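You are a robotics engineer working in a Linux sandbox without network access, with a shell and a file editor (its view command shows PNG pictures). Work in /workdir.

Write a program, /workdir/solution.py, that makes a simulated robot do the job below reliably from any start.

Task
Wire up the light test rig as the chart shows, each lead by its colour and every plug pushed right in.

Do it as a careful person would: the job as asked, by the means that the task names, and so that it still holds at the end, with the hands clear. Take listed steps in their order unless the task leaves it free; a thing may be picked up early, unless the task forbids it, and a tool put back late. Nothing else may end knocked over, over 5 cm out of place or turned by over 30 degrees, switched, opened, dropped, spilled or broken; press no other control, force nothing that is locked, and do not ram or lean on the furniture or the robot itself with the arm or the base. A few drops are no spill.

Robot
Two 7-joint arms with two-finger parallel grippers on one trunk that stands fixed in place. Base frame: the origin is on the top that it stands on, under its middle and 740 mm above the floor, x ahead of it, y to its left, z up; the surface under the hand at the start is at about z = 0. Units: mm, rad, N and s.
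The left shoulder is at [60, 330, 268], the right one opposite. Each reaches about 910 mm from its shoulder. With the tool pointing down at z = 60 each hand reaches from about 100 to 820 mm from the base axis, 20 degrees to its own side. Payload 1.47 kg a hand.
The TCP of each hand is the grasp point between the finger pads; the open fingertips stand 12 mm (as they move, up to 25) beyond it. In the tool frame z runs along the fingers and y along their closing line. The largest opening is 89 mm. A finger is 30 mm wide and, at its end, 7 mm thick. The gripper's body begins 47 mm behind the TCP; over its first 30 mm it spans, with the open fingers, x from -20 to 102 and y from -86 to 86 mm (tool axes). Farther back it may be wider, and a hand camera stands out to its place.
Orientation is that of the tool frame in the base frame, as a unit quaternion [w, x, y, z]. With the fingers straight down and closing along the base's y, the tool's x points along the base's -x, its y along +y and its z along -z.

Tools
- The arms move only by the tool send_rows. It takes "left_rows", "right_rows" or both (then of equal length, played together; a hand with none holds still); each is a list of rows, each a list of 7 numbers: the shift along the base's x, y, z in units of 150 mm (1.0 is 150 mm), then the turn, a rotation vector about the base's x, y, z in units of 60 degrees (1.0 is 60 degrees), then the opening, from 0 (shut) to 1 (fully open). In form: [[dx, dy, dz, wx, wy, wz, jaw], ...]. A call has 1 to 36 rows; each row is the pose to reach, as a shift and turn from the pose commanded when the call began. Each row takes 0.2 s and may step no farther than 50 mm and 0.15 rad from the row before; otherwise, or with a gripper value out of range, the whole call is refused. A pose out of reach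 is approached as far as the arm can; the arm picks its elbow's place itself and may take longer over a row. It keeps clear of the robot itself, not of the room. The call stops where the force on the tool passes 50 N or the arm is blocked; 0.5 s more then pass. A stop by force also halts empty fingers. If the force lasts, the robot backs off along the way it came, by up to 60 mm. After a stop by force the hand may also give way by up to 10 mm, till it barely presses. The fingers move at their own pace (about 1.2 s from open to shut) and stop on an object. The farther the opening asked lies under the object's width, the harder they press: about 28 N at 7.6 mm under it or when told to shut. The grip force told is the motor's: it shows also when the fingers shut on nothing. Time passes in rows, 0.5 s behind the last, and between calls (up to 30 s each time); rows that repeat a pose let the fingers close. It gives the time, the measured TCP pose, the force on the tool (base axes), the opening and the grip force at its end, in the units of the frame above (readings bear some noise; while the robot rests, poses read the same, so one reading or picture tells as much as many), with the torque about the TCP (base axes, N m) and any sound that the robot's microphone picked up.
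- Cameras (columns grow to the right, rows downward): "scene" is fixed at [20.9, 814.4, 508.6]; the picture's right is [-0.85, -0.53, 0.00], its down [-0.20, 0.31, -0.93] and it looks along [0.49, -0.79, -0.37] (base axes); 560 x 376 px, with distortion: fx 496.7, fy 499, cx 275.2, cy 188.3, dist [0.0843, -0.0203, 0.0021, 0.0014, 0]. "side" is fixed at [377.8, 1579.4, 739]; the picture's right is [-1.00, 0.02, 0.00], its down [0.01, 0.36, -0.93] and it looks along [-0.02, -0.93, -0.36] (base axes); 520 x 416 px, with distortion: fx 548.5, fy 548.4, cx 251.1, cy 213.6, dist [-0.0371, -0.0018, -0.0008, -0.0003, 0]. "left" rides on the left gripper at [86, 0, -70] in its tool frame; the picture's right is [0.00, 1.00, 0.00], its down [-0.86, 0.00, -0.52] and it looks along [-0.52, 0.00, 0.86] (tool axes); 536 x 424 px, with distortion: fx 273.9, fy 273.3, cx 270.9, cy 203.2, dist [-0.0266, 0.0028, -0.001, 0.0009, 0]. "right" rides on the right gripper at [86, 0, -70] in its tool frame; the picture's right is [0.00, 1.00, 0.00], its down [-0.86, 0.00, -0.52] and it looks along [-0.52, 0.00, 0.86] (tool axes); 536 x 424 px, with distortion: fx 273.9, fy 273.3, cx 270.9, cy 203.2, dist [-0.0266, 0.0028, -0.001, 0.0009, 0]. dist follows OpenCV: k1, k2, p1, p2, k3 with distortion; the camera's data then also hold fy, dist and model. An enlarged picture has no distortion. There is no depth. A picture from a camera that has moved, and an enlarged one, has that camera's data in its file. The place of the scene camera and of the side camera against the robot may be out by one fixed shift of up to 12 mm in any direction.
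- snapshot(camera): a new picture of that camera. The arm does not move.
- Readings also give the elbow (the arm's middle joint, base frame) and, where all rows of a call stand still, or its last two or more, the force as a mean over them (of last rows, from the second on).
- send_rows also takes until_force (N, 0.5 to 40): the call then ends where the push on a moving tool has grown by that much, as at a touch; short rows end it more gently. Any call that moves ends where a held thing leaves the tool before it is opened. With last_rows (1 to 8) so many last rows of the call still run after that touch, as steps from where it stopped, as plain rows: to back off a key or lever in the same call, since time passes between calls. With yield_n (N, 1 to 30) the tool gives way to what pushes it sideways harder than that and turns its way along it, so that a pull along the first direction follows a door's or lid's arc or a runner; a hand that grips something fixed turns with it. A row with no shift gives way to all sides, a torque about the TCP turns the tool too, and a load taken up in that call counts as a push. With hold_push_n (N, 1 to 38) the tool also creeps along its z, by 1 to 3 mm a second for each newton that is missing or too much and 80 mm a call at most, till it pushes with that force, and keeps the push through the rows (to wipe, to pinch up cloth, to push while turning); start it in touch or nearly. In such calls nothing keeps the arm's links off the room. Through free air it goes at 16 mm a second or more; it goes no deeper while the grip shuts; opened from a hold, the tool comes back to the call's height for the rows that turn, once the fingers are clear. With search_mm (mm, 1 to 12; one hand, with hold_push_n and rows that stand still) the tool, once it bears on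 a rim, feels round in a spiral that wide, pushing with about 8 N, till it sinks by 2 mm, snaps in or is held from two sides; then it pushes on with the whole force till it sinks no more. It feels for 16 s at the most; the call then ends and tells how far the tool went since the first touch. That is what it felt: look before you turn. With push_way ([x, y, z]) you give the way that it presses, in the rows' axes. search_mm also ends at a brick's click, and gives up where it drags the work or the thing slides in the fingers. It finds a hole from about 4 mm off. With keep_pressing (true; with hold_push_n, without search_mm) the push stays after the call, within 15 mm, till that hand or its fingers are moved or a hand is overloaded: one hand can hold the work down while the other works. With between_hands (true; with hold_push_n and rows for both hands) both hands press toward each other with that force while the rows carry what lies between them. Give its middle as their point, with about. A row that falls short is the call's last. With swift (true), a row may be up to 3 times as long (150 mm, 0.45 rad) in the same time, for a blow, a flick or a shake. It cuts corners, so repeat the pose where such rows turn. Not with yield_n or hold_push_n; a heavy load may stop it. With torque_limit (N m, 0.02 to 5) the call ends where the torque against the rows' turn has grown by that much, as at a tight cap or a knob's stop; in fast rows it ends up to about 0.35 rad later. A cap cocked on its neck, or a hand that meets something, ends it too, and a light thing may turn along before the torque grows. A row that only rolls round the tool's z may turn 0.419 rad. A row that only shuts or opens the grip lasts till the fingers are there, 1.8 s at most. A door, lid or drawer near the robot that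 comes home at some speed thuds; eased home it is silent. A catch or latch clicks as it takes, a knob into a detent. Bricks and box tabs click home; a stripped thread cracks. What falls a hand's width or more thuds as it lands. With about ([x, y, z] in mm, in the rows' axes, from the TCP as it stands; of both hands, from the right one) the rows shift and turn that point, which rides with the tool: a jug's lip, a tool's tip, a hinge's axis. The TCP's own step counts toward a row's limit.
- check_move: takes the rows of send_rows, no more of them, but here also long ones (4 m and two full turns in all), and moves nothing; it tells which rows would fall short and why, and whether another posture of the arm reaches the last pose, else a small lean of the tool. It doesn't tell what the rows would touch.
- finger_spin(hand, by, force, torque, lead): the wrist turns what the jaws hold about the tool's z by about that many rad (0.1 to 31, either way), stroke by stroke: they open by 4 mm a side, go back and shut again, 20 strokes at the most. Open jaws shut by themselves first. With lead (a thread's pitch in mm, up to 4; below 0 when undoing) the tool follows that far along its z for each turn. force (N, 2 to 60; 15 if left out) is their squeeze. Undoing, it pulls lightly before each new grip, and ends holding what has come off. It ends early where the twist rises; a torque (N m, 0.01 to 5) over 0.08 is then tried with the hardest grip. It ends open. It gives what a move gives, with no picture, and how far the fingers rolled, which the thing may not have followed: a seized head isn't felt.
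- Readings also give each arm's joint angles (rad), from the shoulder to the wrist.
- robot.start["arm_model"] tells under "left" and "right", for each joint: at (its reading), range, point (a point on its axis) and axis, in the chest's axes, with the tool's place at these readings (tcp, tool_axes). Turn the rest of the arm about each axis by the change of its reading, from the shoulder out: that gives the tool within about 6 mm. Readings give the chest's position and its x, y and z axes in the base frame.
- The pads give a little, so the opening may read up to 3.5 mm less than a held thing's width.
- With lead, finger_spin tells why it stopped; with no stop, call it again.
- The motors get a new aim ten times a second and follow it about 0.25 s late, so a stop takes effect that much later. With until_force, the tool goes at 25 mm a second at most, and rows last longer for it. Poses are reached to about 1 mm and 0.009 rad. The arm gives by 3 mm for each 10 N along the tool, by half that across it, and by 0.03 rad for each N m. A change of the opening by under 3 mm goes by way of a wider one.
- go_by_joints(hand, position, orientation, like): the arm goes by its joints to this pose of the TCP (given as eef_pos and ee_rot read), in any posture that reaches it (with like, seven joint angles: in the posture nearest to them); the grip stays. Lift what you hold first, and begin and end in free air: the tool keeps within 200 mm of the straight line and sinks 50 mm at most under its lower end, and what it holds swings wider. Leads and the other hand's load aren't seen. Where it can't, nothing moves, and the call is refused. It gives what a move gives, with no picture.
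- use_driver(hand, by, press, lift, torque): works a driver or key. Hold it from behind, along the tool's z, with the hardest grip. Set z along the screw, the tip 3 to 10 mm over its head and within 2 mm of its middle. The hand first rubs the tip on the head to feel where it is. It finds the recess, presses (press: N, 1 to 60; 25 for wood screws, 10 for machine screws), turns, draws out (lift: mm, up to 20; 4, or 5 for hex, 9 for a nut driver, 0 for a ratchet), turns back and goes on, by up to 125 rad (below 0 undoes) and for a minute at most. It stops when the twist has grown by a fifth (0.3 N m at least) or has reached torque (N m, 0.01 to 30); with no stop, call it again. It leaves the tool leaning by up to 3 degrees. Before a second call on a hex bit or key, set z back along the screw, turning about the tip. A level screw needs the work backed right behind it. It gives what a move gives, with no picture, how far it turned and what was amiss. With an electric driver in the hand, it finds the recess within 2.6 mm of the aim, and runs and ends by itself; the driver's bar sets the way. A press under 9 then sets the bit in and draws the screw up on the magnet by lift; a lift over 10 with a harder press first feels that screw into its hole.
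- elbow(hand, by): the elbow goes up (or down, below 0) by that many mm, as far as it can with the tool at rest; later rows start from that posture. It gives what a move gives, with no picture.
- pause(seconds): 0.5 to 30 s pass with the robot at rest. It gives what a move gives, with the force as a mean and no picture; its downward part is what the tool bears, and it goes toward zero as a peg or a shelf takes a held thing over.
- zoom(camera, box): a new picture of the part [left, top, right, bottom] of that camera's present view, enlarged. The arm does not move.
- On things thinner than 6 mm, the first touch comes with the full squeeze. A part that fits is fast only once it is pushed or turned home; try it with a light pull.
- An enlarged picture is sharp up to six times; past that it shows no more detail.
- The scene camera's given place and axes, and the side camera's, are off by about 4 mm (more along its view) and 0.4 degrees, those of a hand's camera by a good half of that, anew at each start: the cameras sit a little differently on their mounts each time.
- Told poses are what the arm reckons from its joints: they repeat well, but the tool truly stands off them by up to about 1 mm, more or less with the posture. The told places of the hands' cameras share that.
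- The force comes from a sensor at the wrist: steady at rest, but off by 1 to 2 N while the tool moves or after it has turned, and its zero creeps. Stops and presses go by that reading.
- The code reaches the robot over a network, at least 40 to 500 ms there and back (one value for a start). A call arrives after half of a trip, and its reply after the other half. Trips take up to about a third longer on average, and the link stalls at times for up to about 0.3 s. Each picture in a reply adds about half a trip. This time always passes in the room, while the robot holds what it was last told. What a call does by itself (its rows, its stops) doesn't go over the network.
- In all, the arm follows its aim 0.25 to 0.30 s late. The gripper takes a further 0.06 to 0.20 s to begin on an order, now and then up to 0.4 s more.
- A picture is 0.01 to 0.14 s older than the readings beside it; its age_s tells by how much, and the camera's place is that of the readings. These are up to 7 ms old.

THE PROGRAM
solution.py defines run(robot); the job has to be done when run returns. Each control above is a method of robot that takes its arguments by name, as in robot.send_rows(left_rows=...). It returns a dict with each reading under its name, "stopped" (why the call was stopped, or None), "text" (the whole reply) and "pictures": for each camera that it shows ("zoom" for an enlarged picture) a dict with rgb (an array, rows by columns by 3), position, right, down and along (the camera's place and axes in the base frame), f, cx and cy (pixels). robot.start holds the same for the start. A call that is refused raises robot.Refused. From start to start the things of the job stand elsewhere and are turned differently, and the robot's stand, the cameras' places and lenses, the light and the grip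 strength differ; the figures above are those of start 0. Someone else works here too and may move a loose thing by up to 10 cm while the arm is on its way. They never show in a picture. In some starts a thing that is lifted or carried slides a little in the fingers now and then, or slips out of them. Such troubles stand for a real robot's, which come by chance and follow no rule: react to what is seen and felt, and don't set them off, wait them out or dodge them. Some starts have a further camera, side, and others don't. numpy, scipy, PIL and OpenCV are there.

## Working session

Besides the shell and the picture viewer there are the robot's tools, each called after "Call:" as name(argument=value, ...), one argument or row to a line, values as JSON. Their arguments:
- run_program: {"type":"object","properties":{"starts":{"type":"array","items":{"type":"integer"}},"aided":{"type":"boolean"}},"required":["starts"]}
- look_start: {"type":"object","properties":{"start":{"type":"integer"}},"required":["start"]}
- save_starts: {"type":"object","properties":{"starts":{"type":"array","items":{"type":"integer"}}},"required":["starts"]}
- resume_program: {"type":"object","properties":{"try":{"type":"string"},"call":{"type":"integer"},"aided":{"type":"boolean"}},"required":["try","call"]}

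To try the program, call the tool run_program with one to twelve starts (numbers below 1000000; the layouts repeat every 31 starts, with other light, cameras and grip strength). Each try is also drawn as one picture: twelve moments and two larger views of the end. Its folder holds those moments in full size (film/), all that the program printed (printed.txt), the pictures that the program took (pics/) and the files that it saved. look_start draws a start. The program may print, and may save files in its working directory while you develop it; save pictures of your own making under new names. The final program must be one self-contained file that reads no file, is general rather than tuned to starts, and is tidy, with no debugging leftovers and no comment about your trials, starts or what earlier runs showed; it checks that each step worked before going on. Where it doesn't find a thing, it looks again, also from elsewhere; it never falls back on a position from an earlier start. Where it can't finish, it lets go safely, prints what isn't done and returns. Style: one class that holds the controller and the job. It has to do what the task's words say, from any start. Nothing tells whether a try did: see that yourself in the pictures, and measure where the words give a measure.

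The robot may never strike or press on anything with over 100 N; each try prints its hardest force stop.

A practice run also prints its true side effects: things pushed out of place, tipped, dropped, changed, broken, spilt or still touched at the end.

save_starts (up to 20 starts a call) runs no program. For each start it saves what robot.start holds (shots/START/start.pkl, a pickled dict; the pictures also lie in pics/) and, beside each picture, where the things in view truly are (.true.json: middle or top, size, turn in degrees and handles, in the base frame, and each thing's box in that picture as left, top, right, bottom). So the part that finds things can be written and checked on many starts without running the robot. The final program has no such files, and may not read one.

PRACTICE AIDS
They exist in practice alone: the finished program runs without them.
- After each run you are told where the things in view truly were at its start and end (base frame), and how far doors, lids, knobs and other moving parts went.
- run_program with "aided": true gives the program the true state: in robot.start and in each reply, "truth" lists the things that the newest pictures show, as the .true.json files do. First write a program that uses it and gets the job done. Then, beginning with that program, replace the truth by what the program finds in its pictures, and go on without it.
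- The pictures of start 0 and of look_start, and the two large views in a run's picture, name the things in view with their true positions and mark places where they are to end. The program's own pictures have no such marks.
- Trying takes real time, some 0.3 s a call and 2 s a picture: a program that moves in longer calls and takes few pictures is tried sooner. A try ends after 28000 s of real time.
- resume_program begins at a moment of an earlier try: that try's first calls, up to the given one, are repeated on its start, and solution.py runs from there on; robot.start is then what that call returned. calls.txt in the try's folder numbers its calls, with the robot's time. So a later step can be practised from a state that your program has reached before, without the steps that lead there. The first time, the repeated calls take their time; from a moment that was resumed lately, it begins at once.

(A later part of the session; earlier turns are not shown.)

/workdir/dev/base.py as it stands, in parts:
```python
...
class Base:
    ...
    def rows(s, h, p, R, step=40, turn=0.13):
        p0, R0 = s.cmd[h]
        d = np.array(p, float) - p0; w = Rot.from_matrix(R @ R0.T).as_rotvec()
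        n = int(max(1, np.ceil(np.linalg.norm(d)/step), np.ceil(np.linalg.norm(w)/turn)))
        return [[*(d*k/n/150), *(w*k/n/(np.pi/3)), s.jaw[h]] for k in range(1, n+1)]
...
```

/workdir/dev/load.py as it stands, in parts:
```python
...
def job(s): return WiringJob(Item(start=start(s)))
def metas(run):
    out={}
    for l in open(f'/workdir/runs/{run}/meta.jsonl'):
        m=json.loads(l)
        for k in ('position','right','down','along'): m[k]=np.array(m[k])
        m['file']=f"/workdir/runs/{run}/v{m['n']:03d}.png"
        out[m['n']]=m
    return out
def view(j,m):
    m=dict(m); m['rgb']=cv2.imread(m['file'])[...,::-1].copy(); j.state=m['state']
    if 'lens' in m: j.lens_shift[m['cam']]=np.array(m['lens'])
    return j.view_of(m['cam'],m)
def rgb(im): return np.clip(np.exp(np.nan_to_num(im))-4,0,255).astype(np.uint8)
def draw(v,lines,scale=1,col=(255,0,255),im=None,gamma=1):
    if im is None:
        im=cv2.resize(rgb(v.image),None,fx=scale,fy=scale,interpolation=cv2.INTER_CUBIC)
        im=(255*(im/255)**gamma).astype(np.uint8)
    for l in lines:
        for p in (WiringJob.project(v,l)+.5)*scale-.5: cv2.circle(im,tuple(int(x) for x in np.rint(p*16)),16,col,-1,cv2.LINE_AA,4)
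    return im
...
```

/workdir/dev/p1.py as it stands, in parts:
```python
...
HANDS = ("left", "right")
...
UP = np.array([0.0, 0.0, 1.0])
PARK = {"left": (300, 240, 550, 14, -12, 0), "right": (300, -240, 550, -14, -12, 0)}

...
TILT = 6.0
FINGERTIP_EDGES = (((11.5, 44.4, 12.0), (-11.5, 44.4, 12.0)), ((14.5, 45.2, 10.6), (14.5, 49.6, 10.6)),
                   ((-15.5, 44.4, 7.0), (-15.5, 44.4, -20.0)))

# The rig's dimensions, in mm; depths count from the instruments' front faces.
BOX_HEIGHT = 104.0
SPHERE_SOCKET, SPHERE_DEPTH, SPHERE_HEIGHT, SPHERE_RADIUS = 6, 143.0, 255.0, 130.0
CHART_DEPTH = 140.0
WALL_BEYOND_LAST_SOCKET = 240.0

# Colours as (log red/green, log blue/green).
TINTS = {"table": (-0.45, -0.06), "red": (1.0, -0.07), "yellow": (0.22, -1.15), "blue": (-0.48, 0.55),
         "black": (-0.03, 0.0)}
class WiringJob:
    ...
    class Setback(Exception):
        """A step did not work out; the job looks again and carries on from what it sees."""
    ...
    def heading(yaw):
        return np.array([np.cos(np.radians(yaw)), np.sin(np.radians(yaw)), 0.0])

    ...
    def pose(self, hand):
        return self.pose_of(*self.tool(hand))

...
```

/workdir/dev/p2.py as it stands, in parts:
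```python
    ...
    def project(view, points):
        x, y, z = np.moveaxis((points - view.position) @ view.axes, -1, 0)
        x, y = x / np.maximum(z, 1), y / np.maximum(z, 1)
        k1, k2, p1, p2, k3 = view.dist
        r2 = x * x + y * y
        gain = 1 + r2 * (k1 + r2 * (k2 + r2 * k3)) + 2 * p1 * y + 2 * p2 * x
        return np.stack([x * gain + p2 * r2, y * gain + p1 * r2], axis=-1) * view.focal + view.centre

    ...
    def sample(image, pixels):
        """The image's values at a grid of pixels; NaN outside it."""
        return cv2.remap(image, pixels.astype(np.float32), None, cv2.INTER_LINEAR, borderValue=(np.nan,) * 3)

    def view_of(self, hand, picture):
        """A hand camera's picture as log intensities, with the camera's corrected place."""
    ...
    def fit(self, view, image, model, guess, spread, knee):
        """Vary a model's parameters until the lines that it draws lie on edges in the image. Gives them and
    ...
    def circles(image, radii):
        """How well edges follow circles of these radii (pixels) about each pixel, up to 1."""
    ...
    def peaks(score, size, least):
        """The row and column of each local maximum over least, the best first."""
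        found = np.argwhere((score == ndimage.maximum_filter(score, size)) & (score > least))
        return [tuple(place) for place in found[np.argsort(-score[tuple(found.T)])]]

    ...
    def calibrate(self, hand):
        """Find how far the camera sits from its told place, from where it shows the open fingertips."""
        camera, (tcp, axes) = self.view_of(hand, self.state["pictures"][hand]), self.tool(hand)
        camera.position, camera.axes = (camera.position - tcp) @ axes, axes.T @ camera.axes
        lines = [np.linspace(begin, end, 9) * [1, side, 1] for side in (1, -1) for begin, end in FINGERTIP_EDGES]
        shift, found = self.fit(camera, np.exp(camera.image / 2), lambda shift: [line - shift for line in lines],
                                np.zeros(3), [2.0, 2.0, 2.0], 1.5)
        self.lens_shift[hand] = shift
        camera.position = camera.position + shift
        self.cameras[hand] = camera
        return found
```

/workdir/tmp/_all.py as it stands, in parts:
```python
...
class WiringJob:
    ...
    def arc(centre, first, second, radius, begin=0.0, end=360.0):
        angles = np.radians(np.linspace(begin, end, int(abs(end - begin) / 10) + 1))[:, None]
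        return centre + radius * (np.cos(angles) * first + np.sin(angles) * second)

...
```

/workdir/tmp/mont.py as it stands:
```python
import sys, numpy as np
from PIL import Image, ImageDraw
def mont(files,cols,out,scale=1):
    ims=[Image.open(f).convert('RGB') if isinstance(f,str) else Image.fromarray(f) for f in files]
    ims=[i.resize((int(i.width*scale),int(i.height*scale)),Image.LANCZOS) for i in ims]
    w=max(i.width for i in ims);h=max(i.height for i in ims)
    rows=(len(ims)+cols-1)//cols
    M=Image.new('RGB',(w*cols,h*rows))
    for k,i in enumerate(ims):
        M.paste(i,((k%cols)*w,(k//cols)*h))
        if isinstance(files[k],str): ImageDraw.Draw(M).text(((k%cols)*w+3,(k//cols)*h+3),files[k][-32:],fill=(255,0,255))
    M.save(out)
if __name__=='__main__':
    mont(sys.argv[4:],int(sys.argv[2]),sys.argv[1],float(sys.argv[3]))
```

```bash
cd /workdir && python3 - <<'EOF'
s=open('/workdir/dev/p1.py').read()
a=s.index('FINGERTIP_EDGES'); b=s.index("\n\n# The rig")
s=s[:a]+"""FINGERTIP_EDGES = (((11.0, 44.4, 12.0), (-11.0, 44.4, 12.0)), ((14.7, 45.6, 10.4), (14.7, 50.2, 10.4)),
                   ((-15.0, 44.4, 7.0), (-15.0, 44.4, -20.0)), ((16.0, 50.9, 7.0), (16.0, 50.9, -2.0)))"""+s[b:]
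open('/workdir/dev/p1.py','w').write(s)
s=open('/workdir/dev/p2.py').read()
s=s.replace("""        shift, found = self.fit(camera, np.exp(camera.image / 2), lambda shift: [line - shift for line in lines],
                                np.zeros(3), [2.0, 2.0, 2.0], 1.5)
""","""        brightness = camera.image.max(axis=2)
        pads = self.sample(brightness, self.project(camera, np.array([[[0, 44.4, -8], [0, -44.4, -8]]]))).max()
        shift, found = self.fit(camera, np.clip(brightness - pads, 0, 0.9), lambda shift: [line - shift for line in lines],
                                np.zeros(3), [2.0, 2.0, 2.0], 0.05)
""")
open('/workdir/dev/p2.py','w').write(s)
EOF
cat > tmp/t1.py <<'EOF'
exec(open('/workdir/dev/load.py').read())
import time
ims=[];S=[];F=[]
for s in sorted(int(x) for x in os.listdir('shots')):
    j=job(s)
    for h in HANDS:
        t=time.time(); f=j.calibrate(h); S.append(j.lens_shift[h]); F.append(f)
        lines = [np.linspace(begin, end, 9) * [1, side, 1] for side in (1, -1) for begin, end in FINGERTIP_EDGES]
        im=draw(j.cameras[h],lines,4,gamma=.6)[230*4:380*4]
        ims.append(np.hstack([im[:,110*4:190*4],im[:,355*4:435*4]]))
print(len(S),np.mean(S,0),np.std(S,0),np.abs(S).max(0)); o=np.argsort(F); print(np.array(F)[o])
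o2=np.argsort(-np.linalg.norm(S,axis=1))
mont([ims[k] for k in list(o[:3])+list(o2[:3])],3,'tmp/a.png')
EOF
python3 tmp/t1.py
```

```text
72 [-1.07  0.18  0.71] [1.9  1.63 2.08] [5.75 4.43 6.79]
[0.47 0.51 0.63 0.65 0.65 0.67 0.67 0.68 0.68 0.68 0.68 0.68 0.69 0.69 0.69 0.69 0.69 0.7  0.7  0.7  0.71 0.71 0.71 0.72 0.72 0.73 0.73 0.73 0.73 0.74 0.74 0.74 0.75
 0.75 0.76 0.76 0.76 0.76 0.76 0.77 0.77 0.77 0.77 0.77 0.77 0.77 0.77 0.77 0.77 0.78 0.78 0.78 0.78 0.78 0.78 0.78 0.78 0.78 0.78 0.79 0.79 0.79 0.79 0.79 0.79 0.79
 0.8  0.8  0.8  0.8  0.81 0.82]
```

View /workdir/tmp/a.png

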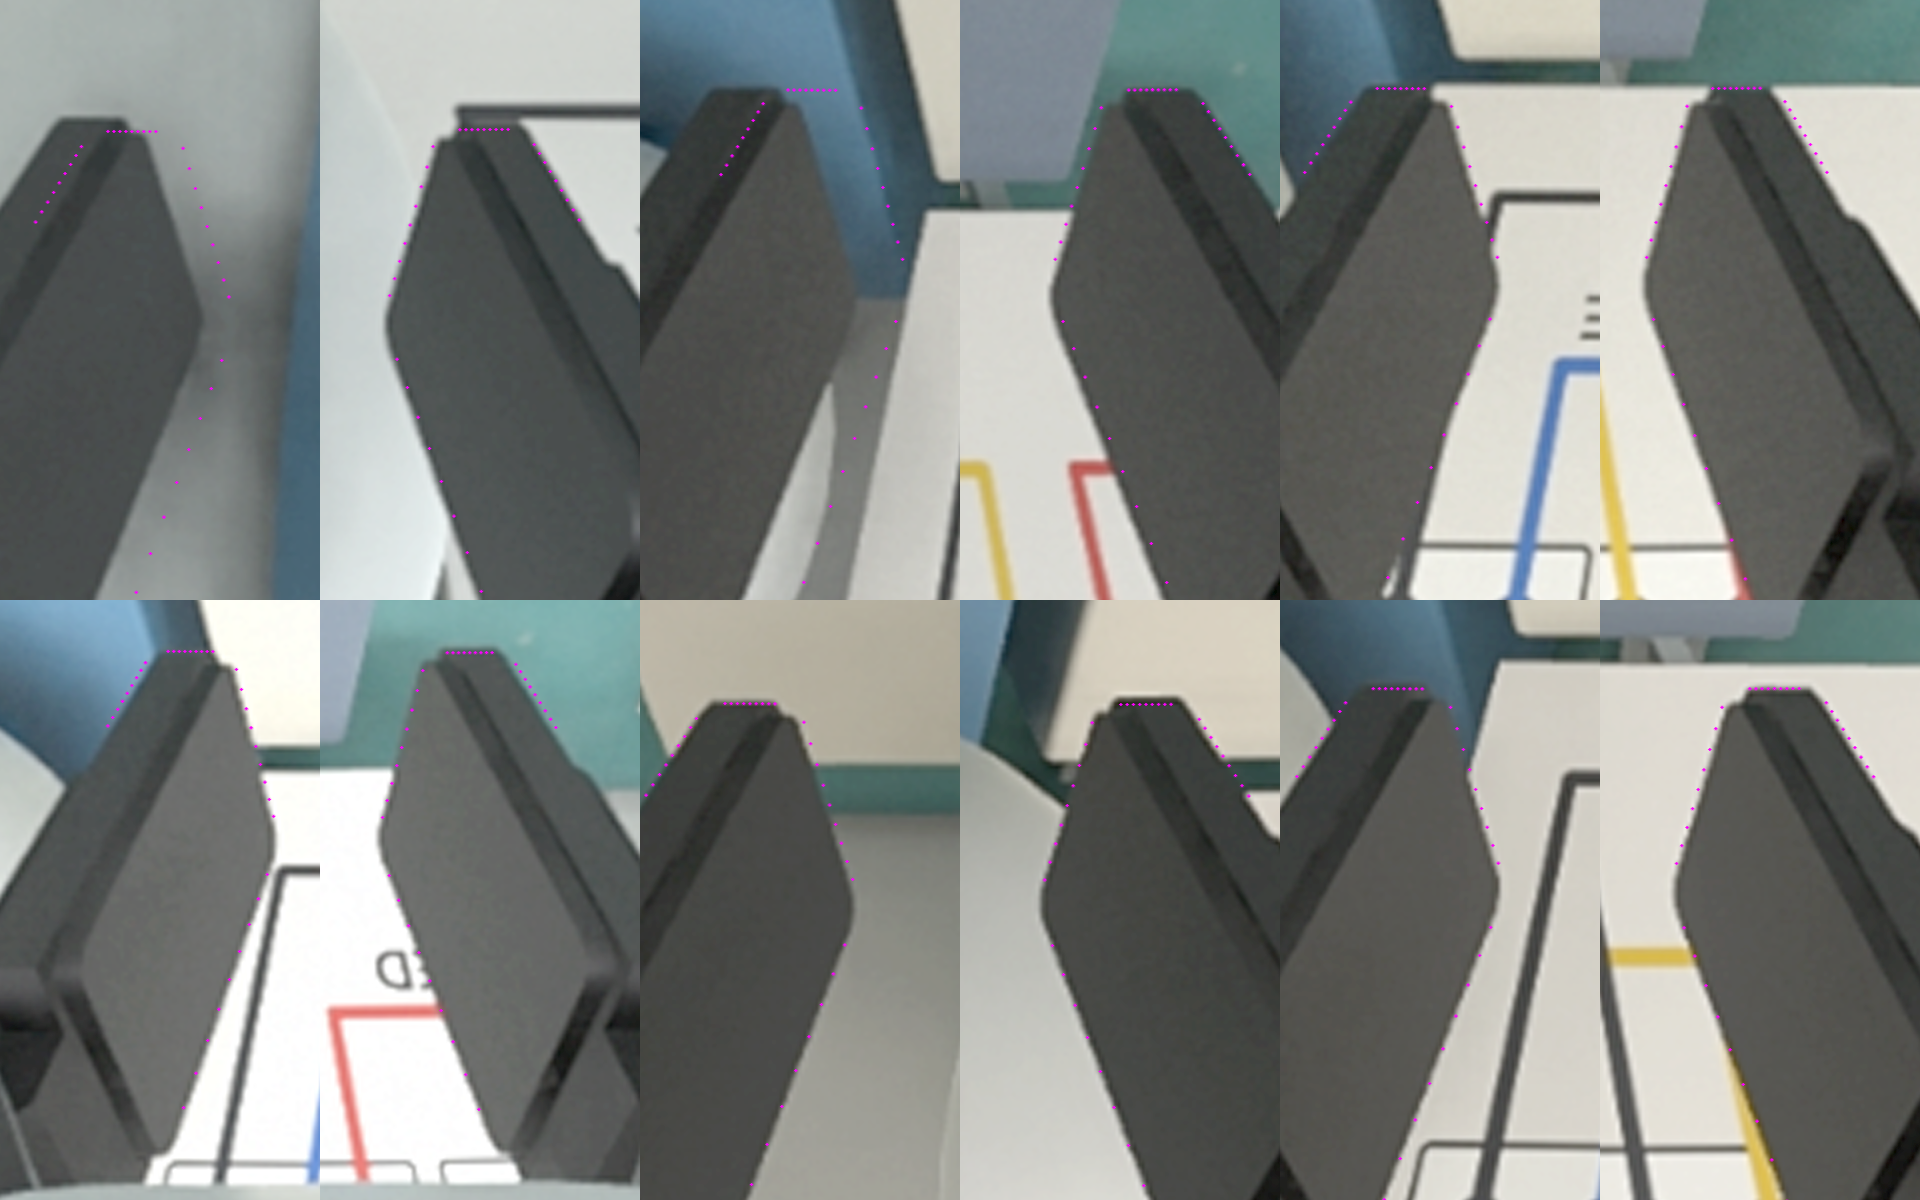

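```bash
cd /workdir && python3 - <<'EOF'
s=open('/workdir/dev/p1.py').read()
a=s.index('FINGERTIP_EDGES'); b=s.index("\n\n# The rig")
s=s[:a]+"""FINGERTIP_EDGES = (((11.0, 44.7, 11.7), (-11.0, 44.7, 11.7)), ((15.0, 45.9, 10.4), (15.0, 50.5, 10.4)),
                   ((-14.7, 44.7, 7.0), (-14.7, 44.7, -20.0)), ((16.2, 51.1, 7.0), (16.2, 51.1, -2.0)))"""+s[b:]
s=s.replace('''PARK = {"left": (300, 240, 550, 14, -12, 0), "right": (300, -240, 550, -14, -12, 0)}''','''PARK = {"left": np.array([290.0, 270, 570, 8, -18, 0]), "right": np.array([290.0, -270, 570, -8, -18, 0])}''')
s=s.replace("CHART_DEPTH = 140.0\n","""CHART_DEPTH = 140.0
DOTS_DEPTH, DOTS_HEIGHT, DOTS_BEFORE_FIRST_SOCKET, CHART_LEAN, DOT_RADIUS = 203.0, 288.0, 93.0, 20.0, 7.5
SOCKETS, SOCKET_HEIGHT, RING_RADII = 10, 40.0, (6.2, 9.0)
""")
open('/workdir/dev/p1.py','w').write(s)
EOF
python3 tmp/t1.py | head -1
cat > dev/p3.py <<'EOF'
    # ------------------------------------------------------------------ finding the rig

    @staticmethod
    def grid(origin, down, rows, across, columns):
        return origin + rows[:, None, None] * down + columns[:, None] * across

    @staticmethod
    def tint(image):
        return image[..., [0, 2]] - image[..., 1:2]

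    def balanced(self, image):
        """The image scaled so that the bench has its usual tint and a green level of zero."""
        pixels = image[::3, ::3].reshape(-1, 3)
        bench = pixels[np.linalg.norm(self.tint(pixels) - TINTS["bench"], axis=1) < 0.25]
        if len(bench) < 100:
            raise self.Setback("the bench is not in view")
        cast = np.median(self.tint(bench), axis=0) - TINTS["bench"]
        return image - np.float32([cast[0], 0, cast[1]]) - np.median(bench[:, 1])

    def likeness(self, image, colour):
        """From 0 to 1, how much each pixel of a balanced image has this colour rather than another."""
        tint = self.tint(image)
        votes = {name: np.exp(-((tint - usual) ** 2).sum(axis=-1) / 0.08) for name, usual in TINTS.items()}
        share = votes[colour] / (sum(votes.values()) + 1e-12)
        if colour == "black":
            share *= np.clip(1 - 2 * image[..., 1], 0, 1)
        return np.nan_to_num(share).astype(np.float32)

    def find_face(self, views):
        """The line along which the bench ends at the instruments' fronts."""
        best = Item(step=0.0)
        ranges = np.arange(250.0, 600.0)
        benches = [self.likeness(self.balanced(view.image), "bench") for view in views]
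        for yaw in np.arange(-15.0, 15.1, 0.5):
            inward, along = self.heading(yaw), self.heading(yaw + 90)
            ground = self.grid(np.zeros(3), inward, ranges, along, np.arange(-450.0, 450.0, 3))
            bench = np.hstack([self.sample(image, self.project(view, ground)) for view, image in zip(views, benches)])
            step = -np.nansum(ndimage.gaussian_filter1d(bench, 2.0, axis=0, order=1), axis=1)
            if step.max() > best.step:
                best = Item(step=step.max(), point=ranges[step.argmax()] * inward, inward=inward, along=along, yaw=yaw)
        return best

    def find_rings(self, view):
        """The sockets' rings in a picture of the instruments' fronts."""
        middle = (view.position - self.face.point) @ self.face.along
        panel = self.grid(self.face.point, UP, SOCKET_HEIGHT + np.arange(-24, 24, 0.5),
                          self.face.along, middle + np.arange(-330, 330, 0.5))
        score = self.circles(self.sample(view.image, self.project(view, panel)), 2 * np.array(RING_RADII))
        return [Item(point=panel[place], score=score[place]) for place in self.peaks(score, 81, 0.1)]

    def read_dots(self, view, middle):
        """The colour of each of the chart's dots, left to right; None for a socket that stays free."""
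        slope = np.cos(np.radians(CHART_LEAN)) * UP + np.sin(np.radians(CHART_LEAN)) * self.face.inward
        sheet = self.grid(middle, slope, np.arange(-45.0, 45.0), -self.face.along, np.arange(-230.0, 230.0))
        image = self.sample(view.image, self.project(view, sheet))
        score = self.circles(image, [DOT_RADIUS])
        dots = self.peaks(score, 21, 0.1)
        self.dbg = image, score, dots
        row = np.median([place[0] for place in dots[:SOCKETS]])
        dots = sorted([place for place in dots if abs(place[0] - row) < 7][:SOCKETS], key=lambda place: place[1])
        ink = ndimage.uniform_filter(np.nan_to_num(image - np.nanmedian(image, axis=(0, 1))), (5, 5, 1))
        return [min(COLOURS, key=lambda name: np.linalg.norm(self.tint(ink[dot]) - TINTS[name]))
                if ink[dot].min() < -0.4 else None for dot in dots]

EOF
sed -i 's/TINTS = {"table"/COLOURS = ("yellow", "blue", "red", "black")\nTINTS = {"bench"/' dev/p1.py
cat > tmp/t2.py <<'EOF'
exec(open('/workdir/dev/load.py').read())
import time
ims=[]
for s,(xf,y0) in {6:(455,-100),14:(455,100),5:(355,50),8:(405,-50)}.items():
    j=job(s); [j.calibrate(h) for h in HANDS]; M=metas(f'008_start{s}')
    sn=[m for m in M.values() if m.get('dist') is not None]
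    t=time.time(); j.face=j.find_face([view(j,sn[0]),view(j,sn[1])]); print(s,xf,j.face.point,j.face.yaw,j.face.step,time.time()-t)
    for m in M.values():
        if m['n']>sn[2]['n']+1:
            print(m['n'],[(round(r.point[1]-y0),round(r.point[2]),round(float(r.score),2)) for r in j.find_rings(view(j,m))])
    print(j.read_dots(view(j,sn[2]),np.array([xf+203,y0+217,288.])))
    im,sc,d=j.dbg; print([(int(a),int(b),round(float(sc[a,b]),2)) for a,b in d[:14]])
    ims+= [rgb(im),np.dstack([np.clip(sc*300,0,255).astype(np.uint8)]*3)]
mont(ims,2,'tmp/a.png',1.5)
EOF
python3 tmp/t2.py
```

```text
72 [-0.47  0.24  0.22] [1.93 1.6  2.22] [5.02 4.41 7.47]
6 455 [301.37  80.75   0.  ] 15.0 13.801371 0.6285459995269775
18 [(69, 35, 0.4), (179, 26, 0.31), (42, 53, 0.31), (30, 26, 0.26), (116, 38, 0.24), (253, 28, 0.2), (145, 28, 0.18), (-81, 52, 0.16), (199, 60, 0.13), (-147, 46, 0.11)]
19 [(43, 54, 0.24), (-87, 26, 0.13), (-89, 50, 0.1)]
20 []
['red', 'yellow', 'black', None, 'yellow', None, 'blue', None, None, None]
[(35, 284, 0.9), (48, 87, 0.89), (28, 390, 0.85), (33, 320, 0.82), (38, 249, 0.82), (26, 431, 0.81), (43, 161, 0.81), (45, 131, 0.76), (41, 193, 0.74), (50, 58, 0.66), (71, 83, 0.52), (73, 53, 0.49), (71, 98, 0.4), (54, 421, 0.39)]
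14 455 [405.94  64.29   0.  ] 9.0 14.126736 0.7059509754180908
18 [(-97, 24, 0.39), (-175, 31, 0.34), (38, 23, 0.29), (-273, 54, 0.25), (62, 16, 0.19), (-232, 40, 0.16), (236, 58, 0.15), (-28, 64, 0.15), (297, 24, 0.15), (97, 28, 0.14), (161, 33, 0.13), (182, 16, 0.13), (225, 20, 0.12)]
19 [(-97, 26, 0.36), (-173, 30, 0.29), (-96, 50, 0.27), (-139, 24, 0.27), (27, 25, 0.19), (-31, 64, 0.11)]
20 [(39, 23, 0.2), (99, 26, 0.15), (161, 32, 0.14), (236, 43, 0.13), (224, 21, 0.13)]
22 [(-284, 52, 0.57), (-193, 26, 0.5), (-352, 38, 0.49), (-64, 58, 0.42), (-134, 34, 0.35), (32, 20, 0.26), (-156, 32, 0.21), (-254, 30, 0.2), (-401, 20, 0.15), (-227, 54, 0.14), (91, 26, 0.14), (-386, 52, 0.14), (-346, 64, 0.13)]
23 [(-286, 51, 0.74), (-351, 38, 0.73), (-194, 27, 0.43), (-254, 32, 0.22), (-151, 16, 0.19), (-230, 44, 0.16), (-400, 35, 0.13)]
24 [(-65, 59, 0.32), (-133, 32, 0.28), (-156, 20, 0.19), (33, 16, 0.14), (71, 26, 0.12)]
[None, None, 'red', 'yellow', 'black', 'yellow', None, 'blue', None, None]
[(43, 92, 0.88), (35, 280, 0.86), (37, 248, 0.83), (30, 409, 0.82), (34, 312, 0.81), (31, 374, 0.8), (40, 165, 0.79), (42, 136, 0.75), (39, 196, 0.73), (45, 64, 0.73), (67, 87, 0.58), (69, 58, 0.55), (69, 73, 0.45), (67, 102, 0.39)]
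5 355 [352.   0.   0.] 0.0 14.432335 0.6694190502166748
18 [(100, 45, 0.93), (159, 46, 0.92), (247, 46, 0.91), (-59, 44, 0.91), (-119, 44, 0.88), (306, 46, 0.87), (40, 44, 0.82), (-179, 43, 0.71), (199, 30, 0.25), (201, 58, 0.22), (-2, 18, 0.21), (-224, 48, 0.2), (334, 28, 0.14)]
19 [(-58, 45, 0.96), (-118, 44, 0.96), (41, 46, 0.93), (0, 27, 0.22)]
20 [(100, 46, 0.98), (159, 46, 0.97), (247, 47, 0.96), (306, 48, 0.95), (200, 45, 0.26)]
22 [(-61, 46, 0.93), (-121, 46, 0.91), (96, 46, 0.89), (-180, 45, 0.86), (-289, 44, 0.77), (-349, 44, 0.76), (37, 46, 0.75), (154, 46, 0.54), (-225, 58, 0.19), (11, 24, 0.18), (-17, 30, 0.17), (-210, 26, 0.15), (-32, 56, 0.15), (-263, 25, 0.11)]
23 [(-348, 44, 0.91), (-288, 45, 0.91), (-180, 46, 0.9), (-227, 56, 0.17), (-241, 16, 0.16)]
24 [(-120, 46, 0.97), (-61, 46, 0.96), (37, 47, 0.92), (95, 47, 0.42), (-9, 48, 0.29)]
['red', None, 'red', 'yellow', 'black', 'yellow', None, 'blue', 'blue', 'black']
[(39, 78, 0.92), (38, 281, 0.89), (39, 248, 0.81), (39, 160, 0.8), (39, 128, 0.79), (39, 373, 0.77), (39, 193, 0.77), (39, 46, 0.76), (39, 313, 0.75), (38, 406, 0.74), (64, 38, 0.49), (65, 72, 0.48), (65, 90, 0.4), (52, 364, 0.36)]
8 405 [404.   0.   0.] 0.0 13.047733 0.9032695293426514
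18 [(99, 43, 0.91), (159, 43, 0.91), (248, 44, 0.86), (-61, 42, 0.84), (307, 44, 0.84), (-121, 42, 0.77), (39, 42, 0.65), (-181, 42, 0.63), (201, 27, 0.24), (201, 56, 0.24), (-10, 32, 0.18), (13, 42, 0.17), (351, 50, 0.15), (335, 27, 0.14)]
19 [(100, 44, 0.98), (-60, 44, 0.97), (-120, 43, 0.93), (40, 44, 0.9), (-8, 46, 0.25)]
20 [(159, 44, 0.98), (248, 44, 0.96), (307, 44, 0.96), (201, 59, 0.23), (200, 23, 0.19), (335, 30, 0.12), (351, 54, 0.11)]
22 [(-121, 44, 0.91), (-62, 44, 0.89), (96, 44, 0.82), (-181, 43, 0.77), (154, 44, 0.69), (37, 44, 0.63), (-351, 42, 0.61), (-291, 43, 0.6), (-227, 58, 0.24), (-14, 58, 0.21), (-391, 22, 0.18), (11, 26, 0.17), (-212, 24, 0.16)]
23 [(-350, 43, 0.9), (-290, 43, 0.9), (-180, 44, 0.89), (-228, 56, 0.21), (-391, 23, 0.15), (-210, 22, 0.13)]
24 [(-121, 44, 0.97), (-62, 44, 0.96), (37, 44, 0.91), (95, 44, 0.58), (-8, 46, 0.29)]
['red', None, 'red', 'yellow', 'black', 'yellow', None, 'blue', 'blue', 'black']
[(37, 283, 0.88), (38, 82, 0.87), (38, 250, 0.82), (38, 163, 0.81), (38, 376, 0.8), (38, 316, 0.8), (38, 131, 0.78), (38, 196, 0.78), (39, 50, 0.77), (38, 409, 0.77), (63, 42, 0.57), (63, 75, 0.53), (65, 58, 0.41), (63, 93, 0.41)]
```

View /workdir/tmp/a.png

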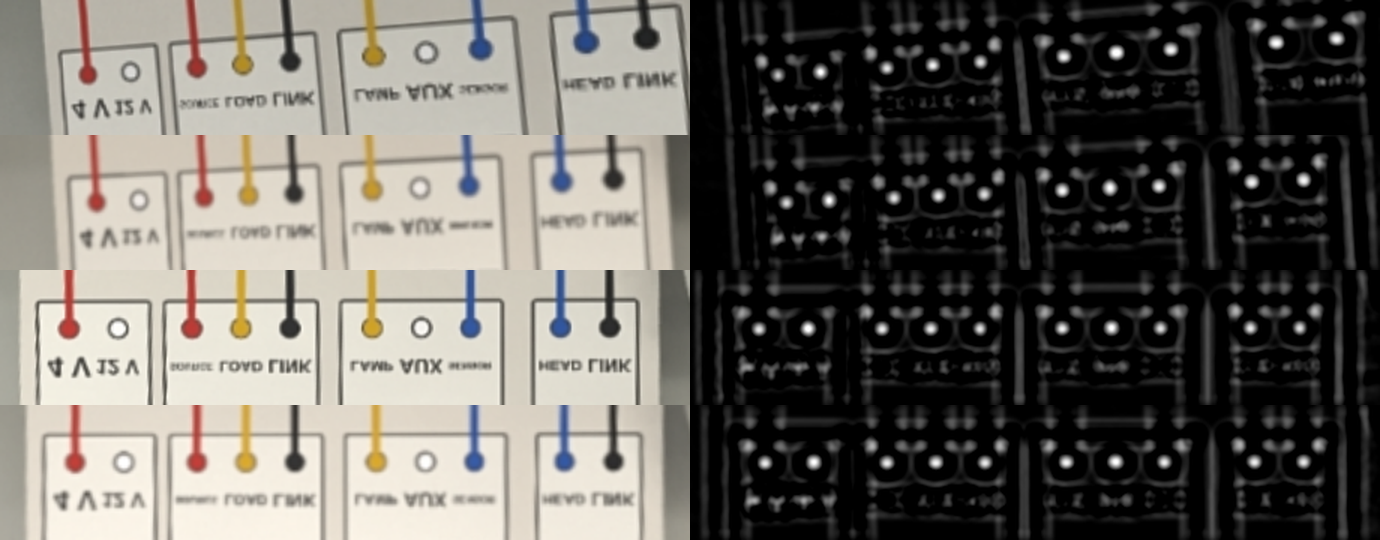

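```bash
cd /workdir && cat > tmp/t3.py <<'EOF'
exec(open('/workdir/dev/load.py').read())
ims=[]
for s,(xf,y0) in {6:(455,-100),14:(455,100),5:(355,50),8:(405,-50)}.items():
    j=job(s); [j.calibrate(h) for h in HANDS]; M=metas(f'008_start{s}')
    sn=[m for m in M.values() if m.get('dist') is not None]
    v=view(j,sn[s%2 if s!=14 else 1])
    g=j.grid(np.zeros(3),np.eye(3)[0],np.arange(100.,560,2),np.eye(3)[1],np.arange(-550.,550,2))
    im=j.balanced(j.sample(v.image,j.project(v,g)))
    d=np.linalg.norm(j.tint(im)-TINTS['bench'],axis=-1)
    ims+=[rgb(im+4.6),np.dstack([(j.likeness(im,'bench')*255).astype(np.uint8)]*3),cv2.applyColorMap(np.clip(np.nan_to_num(d)*500,0,255).astype(np.uint8),cv2.COLORMAP_JET)[...,::-1]]
mont(ims,3,'tmp/a.png',1.2)
EOF
python3 tmp/t3.py
```

```text
(no output)
```

View /workdir/tmp/a.png

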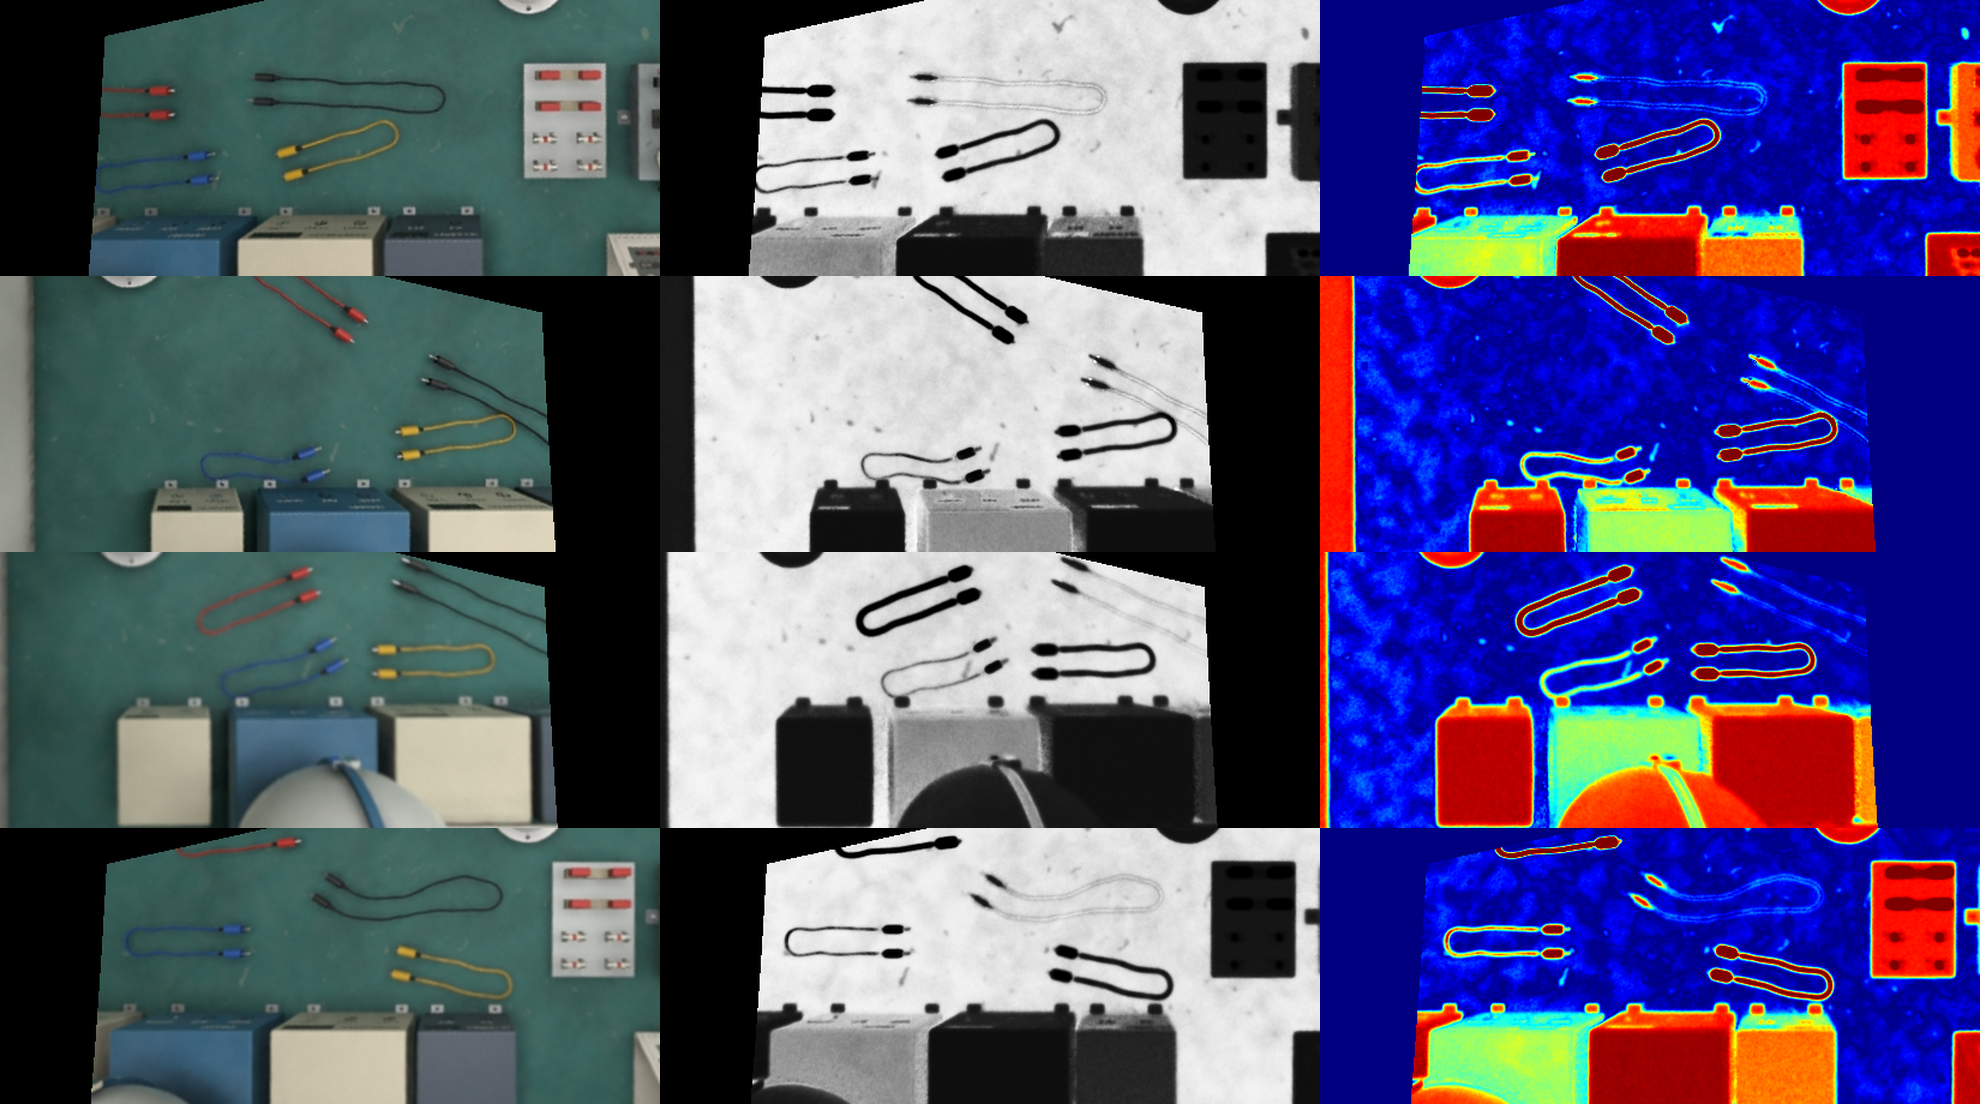

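```bash
cd /workdir && grep -n "heard\|sank" runs/007_start0/printed.txt runs/006_start0/printed.txt | cut -c1-700; cat > tmp/t4.py <<'EOF'
exec(open('/workdir/dev/load.py').read())
j=job(0); [j.calibrate(h) for h in HANDS]; print(j.lens_shift)
ims=[]
for f in ('004_zoom','012_zoom','013_zoom','014_zoom'):
    p=pickle.load(open(f'runs/006_start0/{f}.pkl','rb'))
    j.state={'left_eef_pos':p['tcp'],'left_ee_rot':np.roll(Rotation.from_matrix(p['R']).as_quat(),1)}
    v=j.view_of('left',p); pose=j.pose('left'); print(pose)
    def model(q):
        R=Rotation.from_euler('ZY',[pose[3],q[3]],degrees=True).as_matrix(); a,s,u=R.T
        c=pose[:3]+R@q[:3]
        return [j.arc(c+13.3*a,u,s,6.9,-70,70), j.arc(c-13*a,u,s,6.9,-70,70), j.arc(c-14*a,u,s,4.2,-80,80)]
    q,sc=j.fit(v,v.image,model,[7,0,0,0],[2,.5,2,4],0.04); print(q,sc, pose[:3]+Rotation.from_euler('ZY',[pose[3],q[3]],degrees=True).as_matrix()@q[:3])
    ims.append(draw(v,model(q),1.7))
mont(ims,2,'tmp/a.png')
EOF
python3 tmp/t4.py
```

```text
runs/007_start0/printed.txt:25:t=66.0 left to [418.3 162.   60.4] err [14.4 -1.4  0.3] rot [-1.48  3.05 -0.18] F [-0.8, 0.0, 0.6] T [0.0, -0.01, 0.01] w 13.6 g 27.5 ['heard: snap', 'stopped in row 4 (left hand): it sank and bears again, or is held from two sides; the commanded pose is now the measured one']
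runs/007_start0/printed.txt:48:t=90.3 left to [424.6 160.6  60.6] err [ 0.6  0.3 -0.7] rot [ 0.11 -0.12  0.  ] F [0.4, 0.9, 0.8] T [-0.01, -0.05, 0.03] w 13.6 g 27.6 ['heard: pop']
{'left': array([-2.23,  0.22, -3.27]), 'right': array([ 0.27, -0.74, -1.36])}
[ 265.21 -183.15  127.27   92.99    4.86   -0.29]
[9.11 1.79 0.92 0.05] 0.7969959 [ 262.95 -174.14  128.18]
[420.05 159.45  39.48   0.21   5.16  -0.47]
[ 6.97  0.46  1.76 -0.6 ] 0.81970114 [427.01 159.93  41.31]
[438.   159.96  39.37  -0.12   4.7   -0.11]
[6.83 0.21 0.51 0.17] 0.68629366 [444.83 160.15  39.86]
[438.06 160.06  39.46  -0.     4.59  -0.11]
[ 3.97  0.44  1.07 -5.03] 0.7640066 [441.92 160.5   40.88]
```

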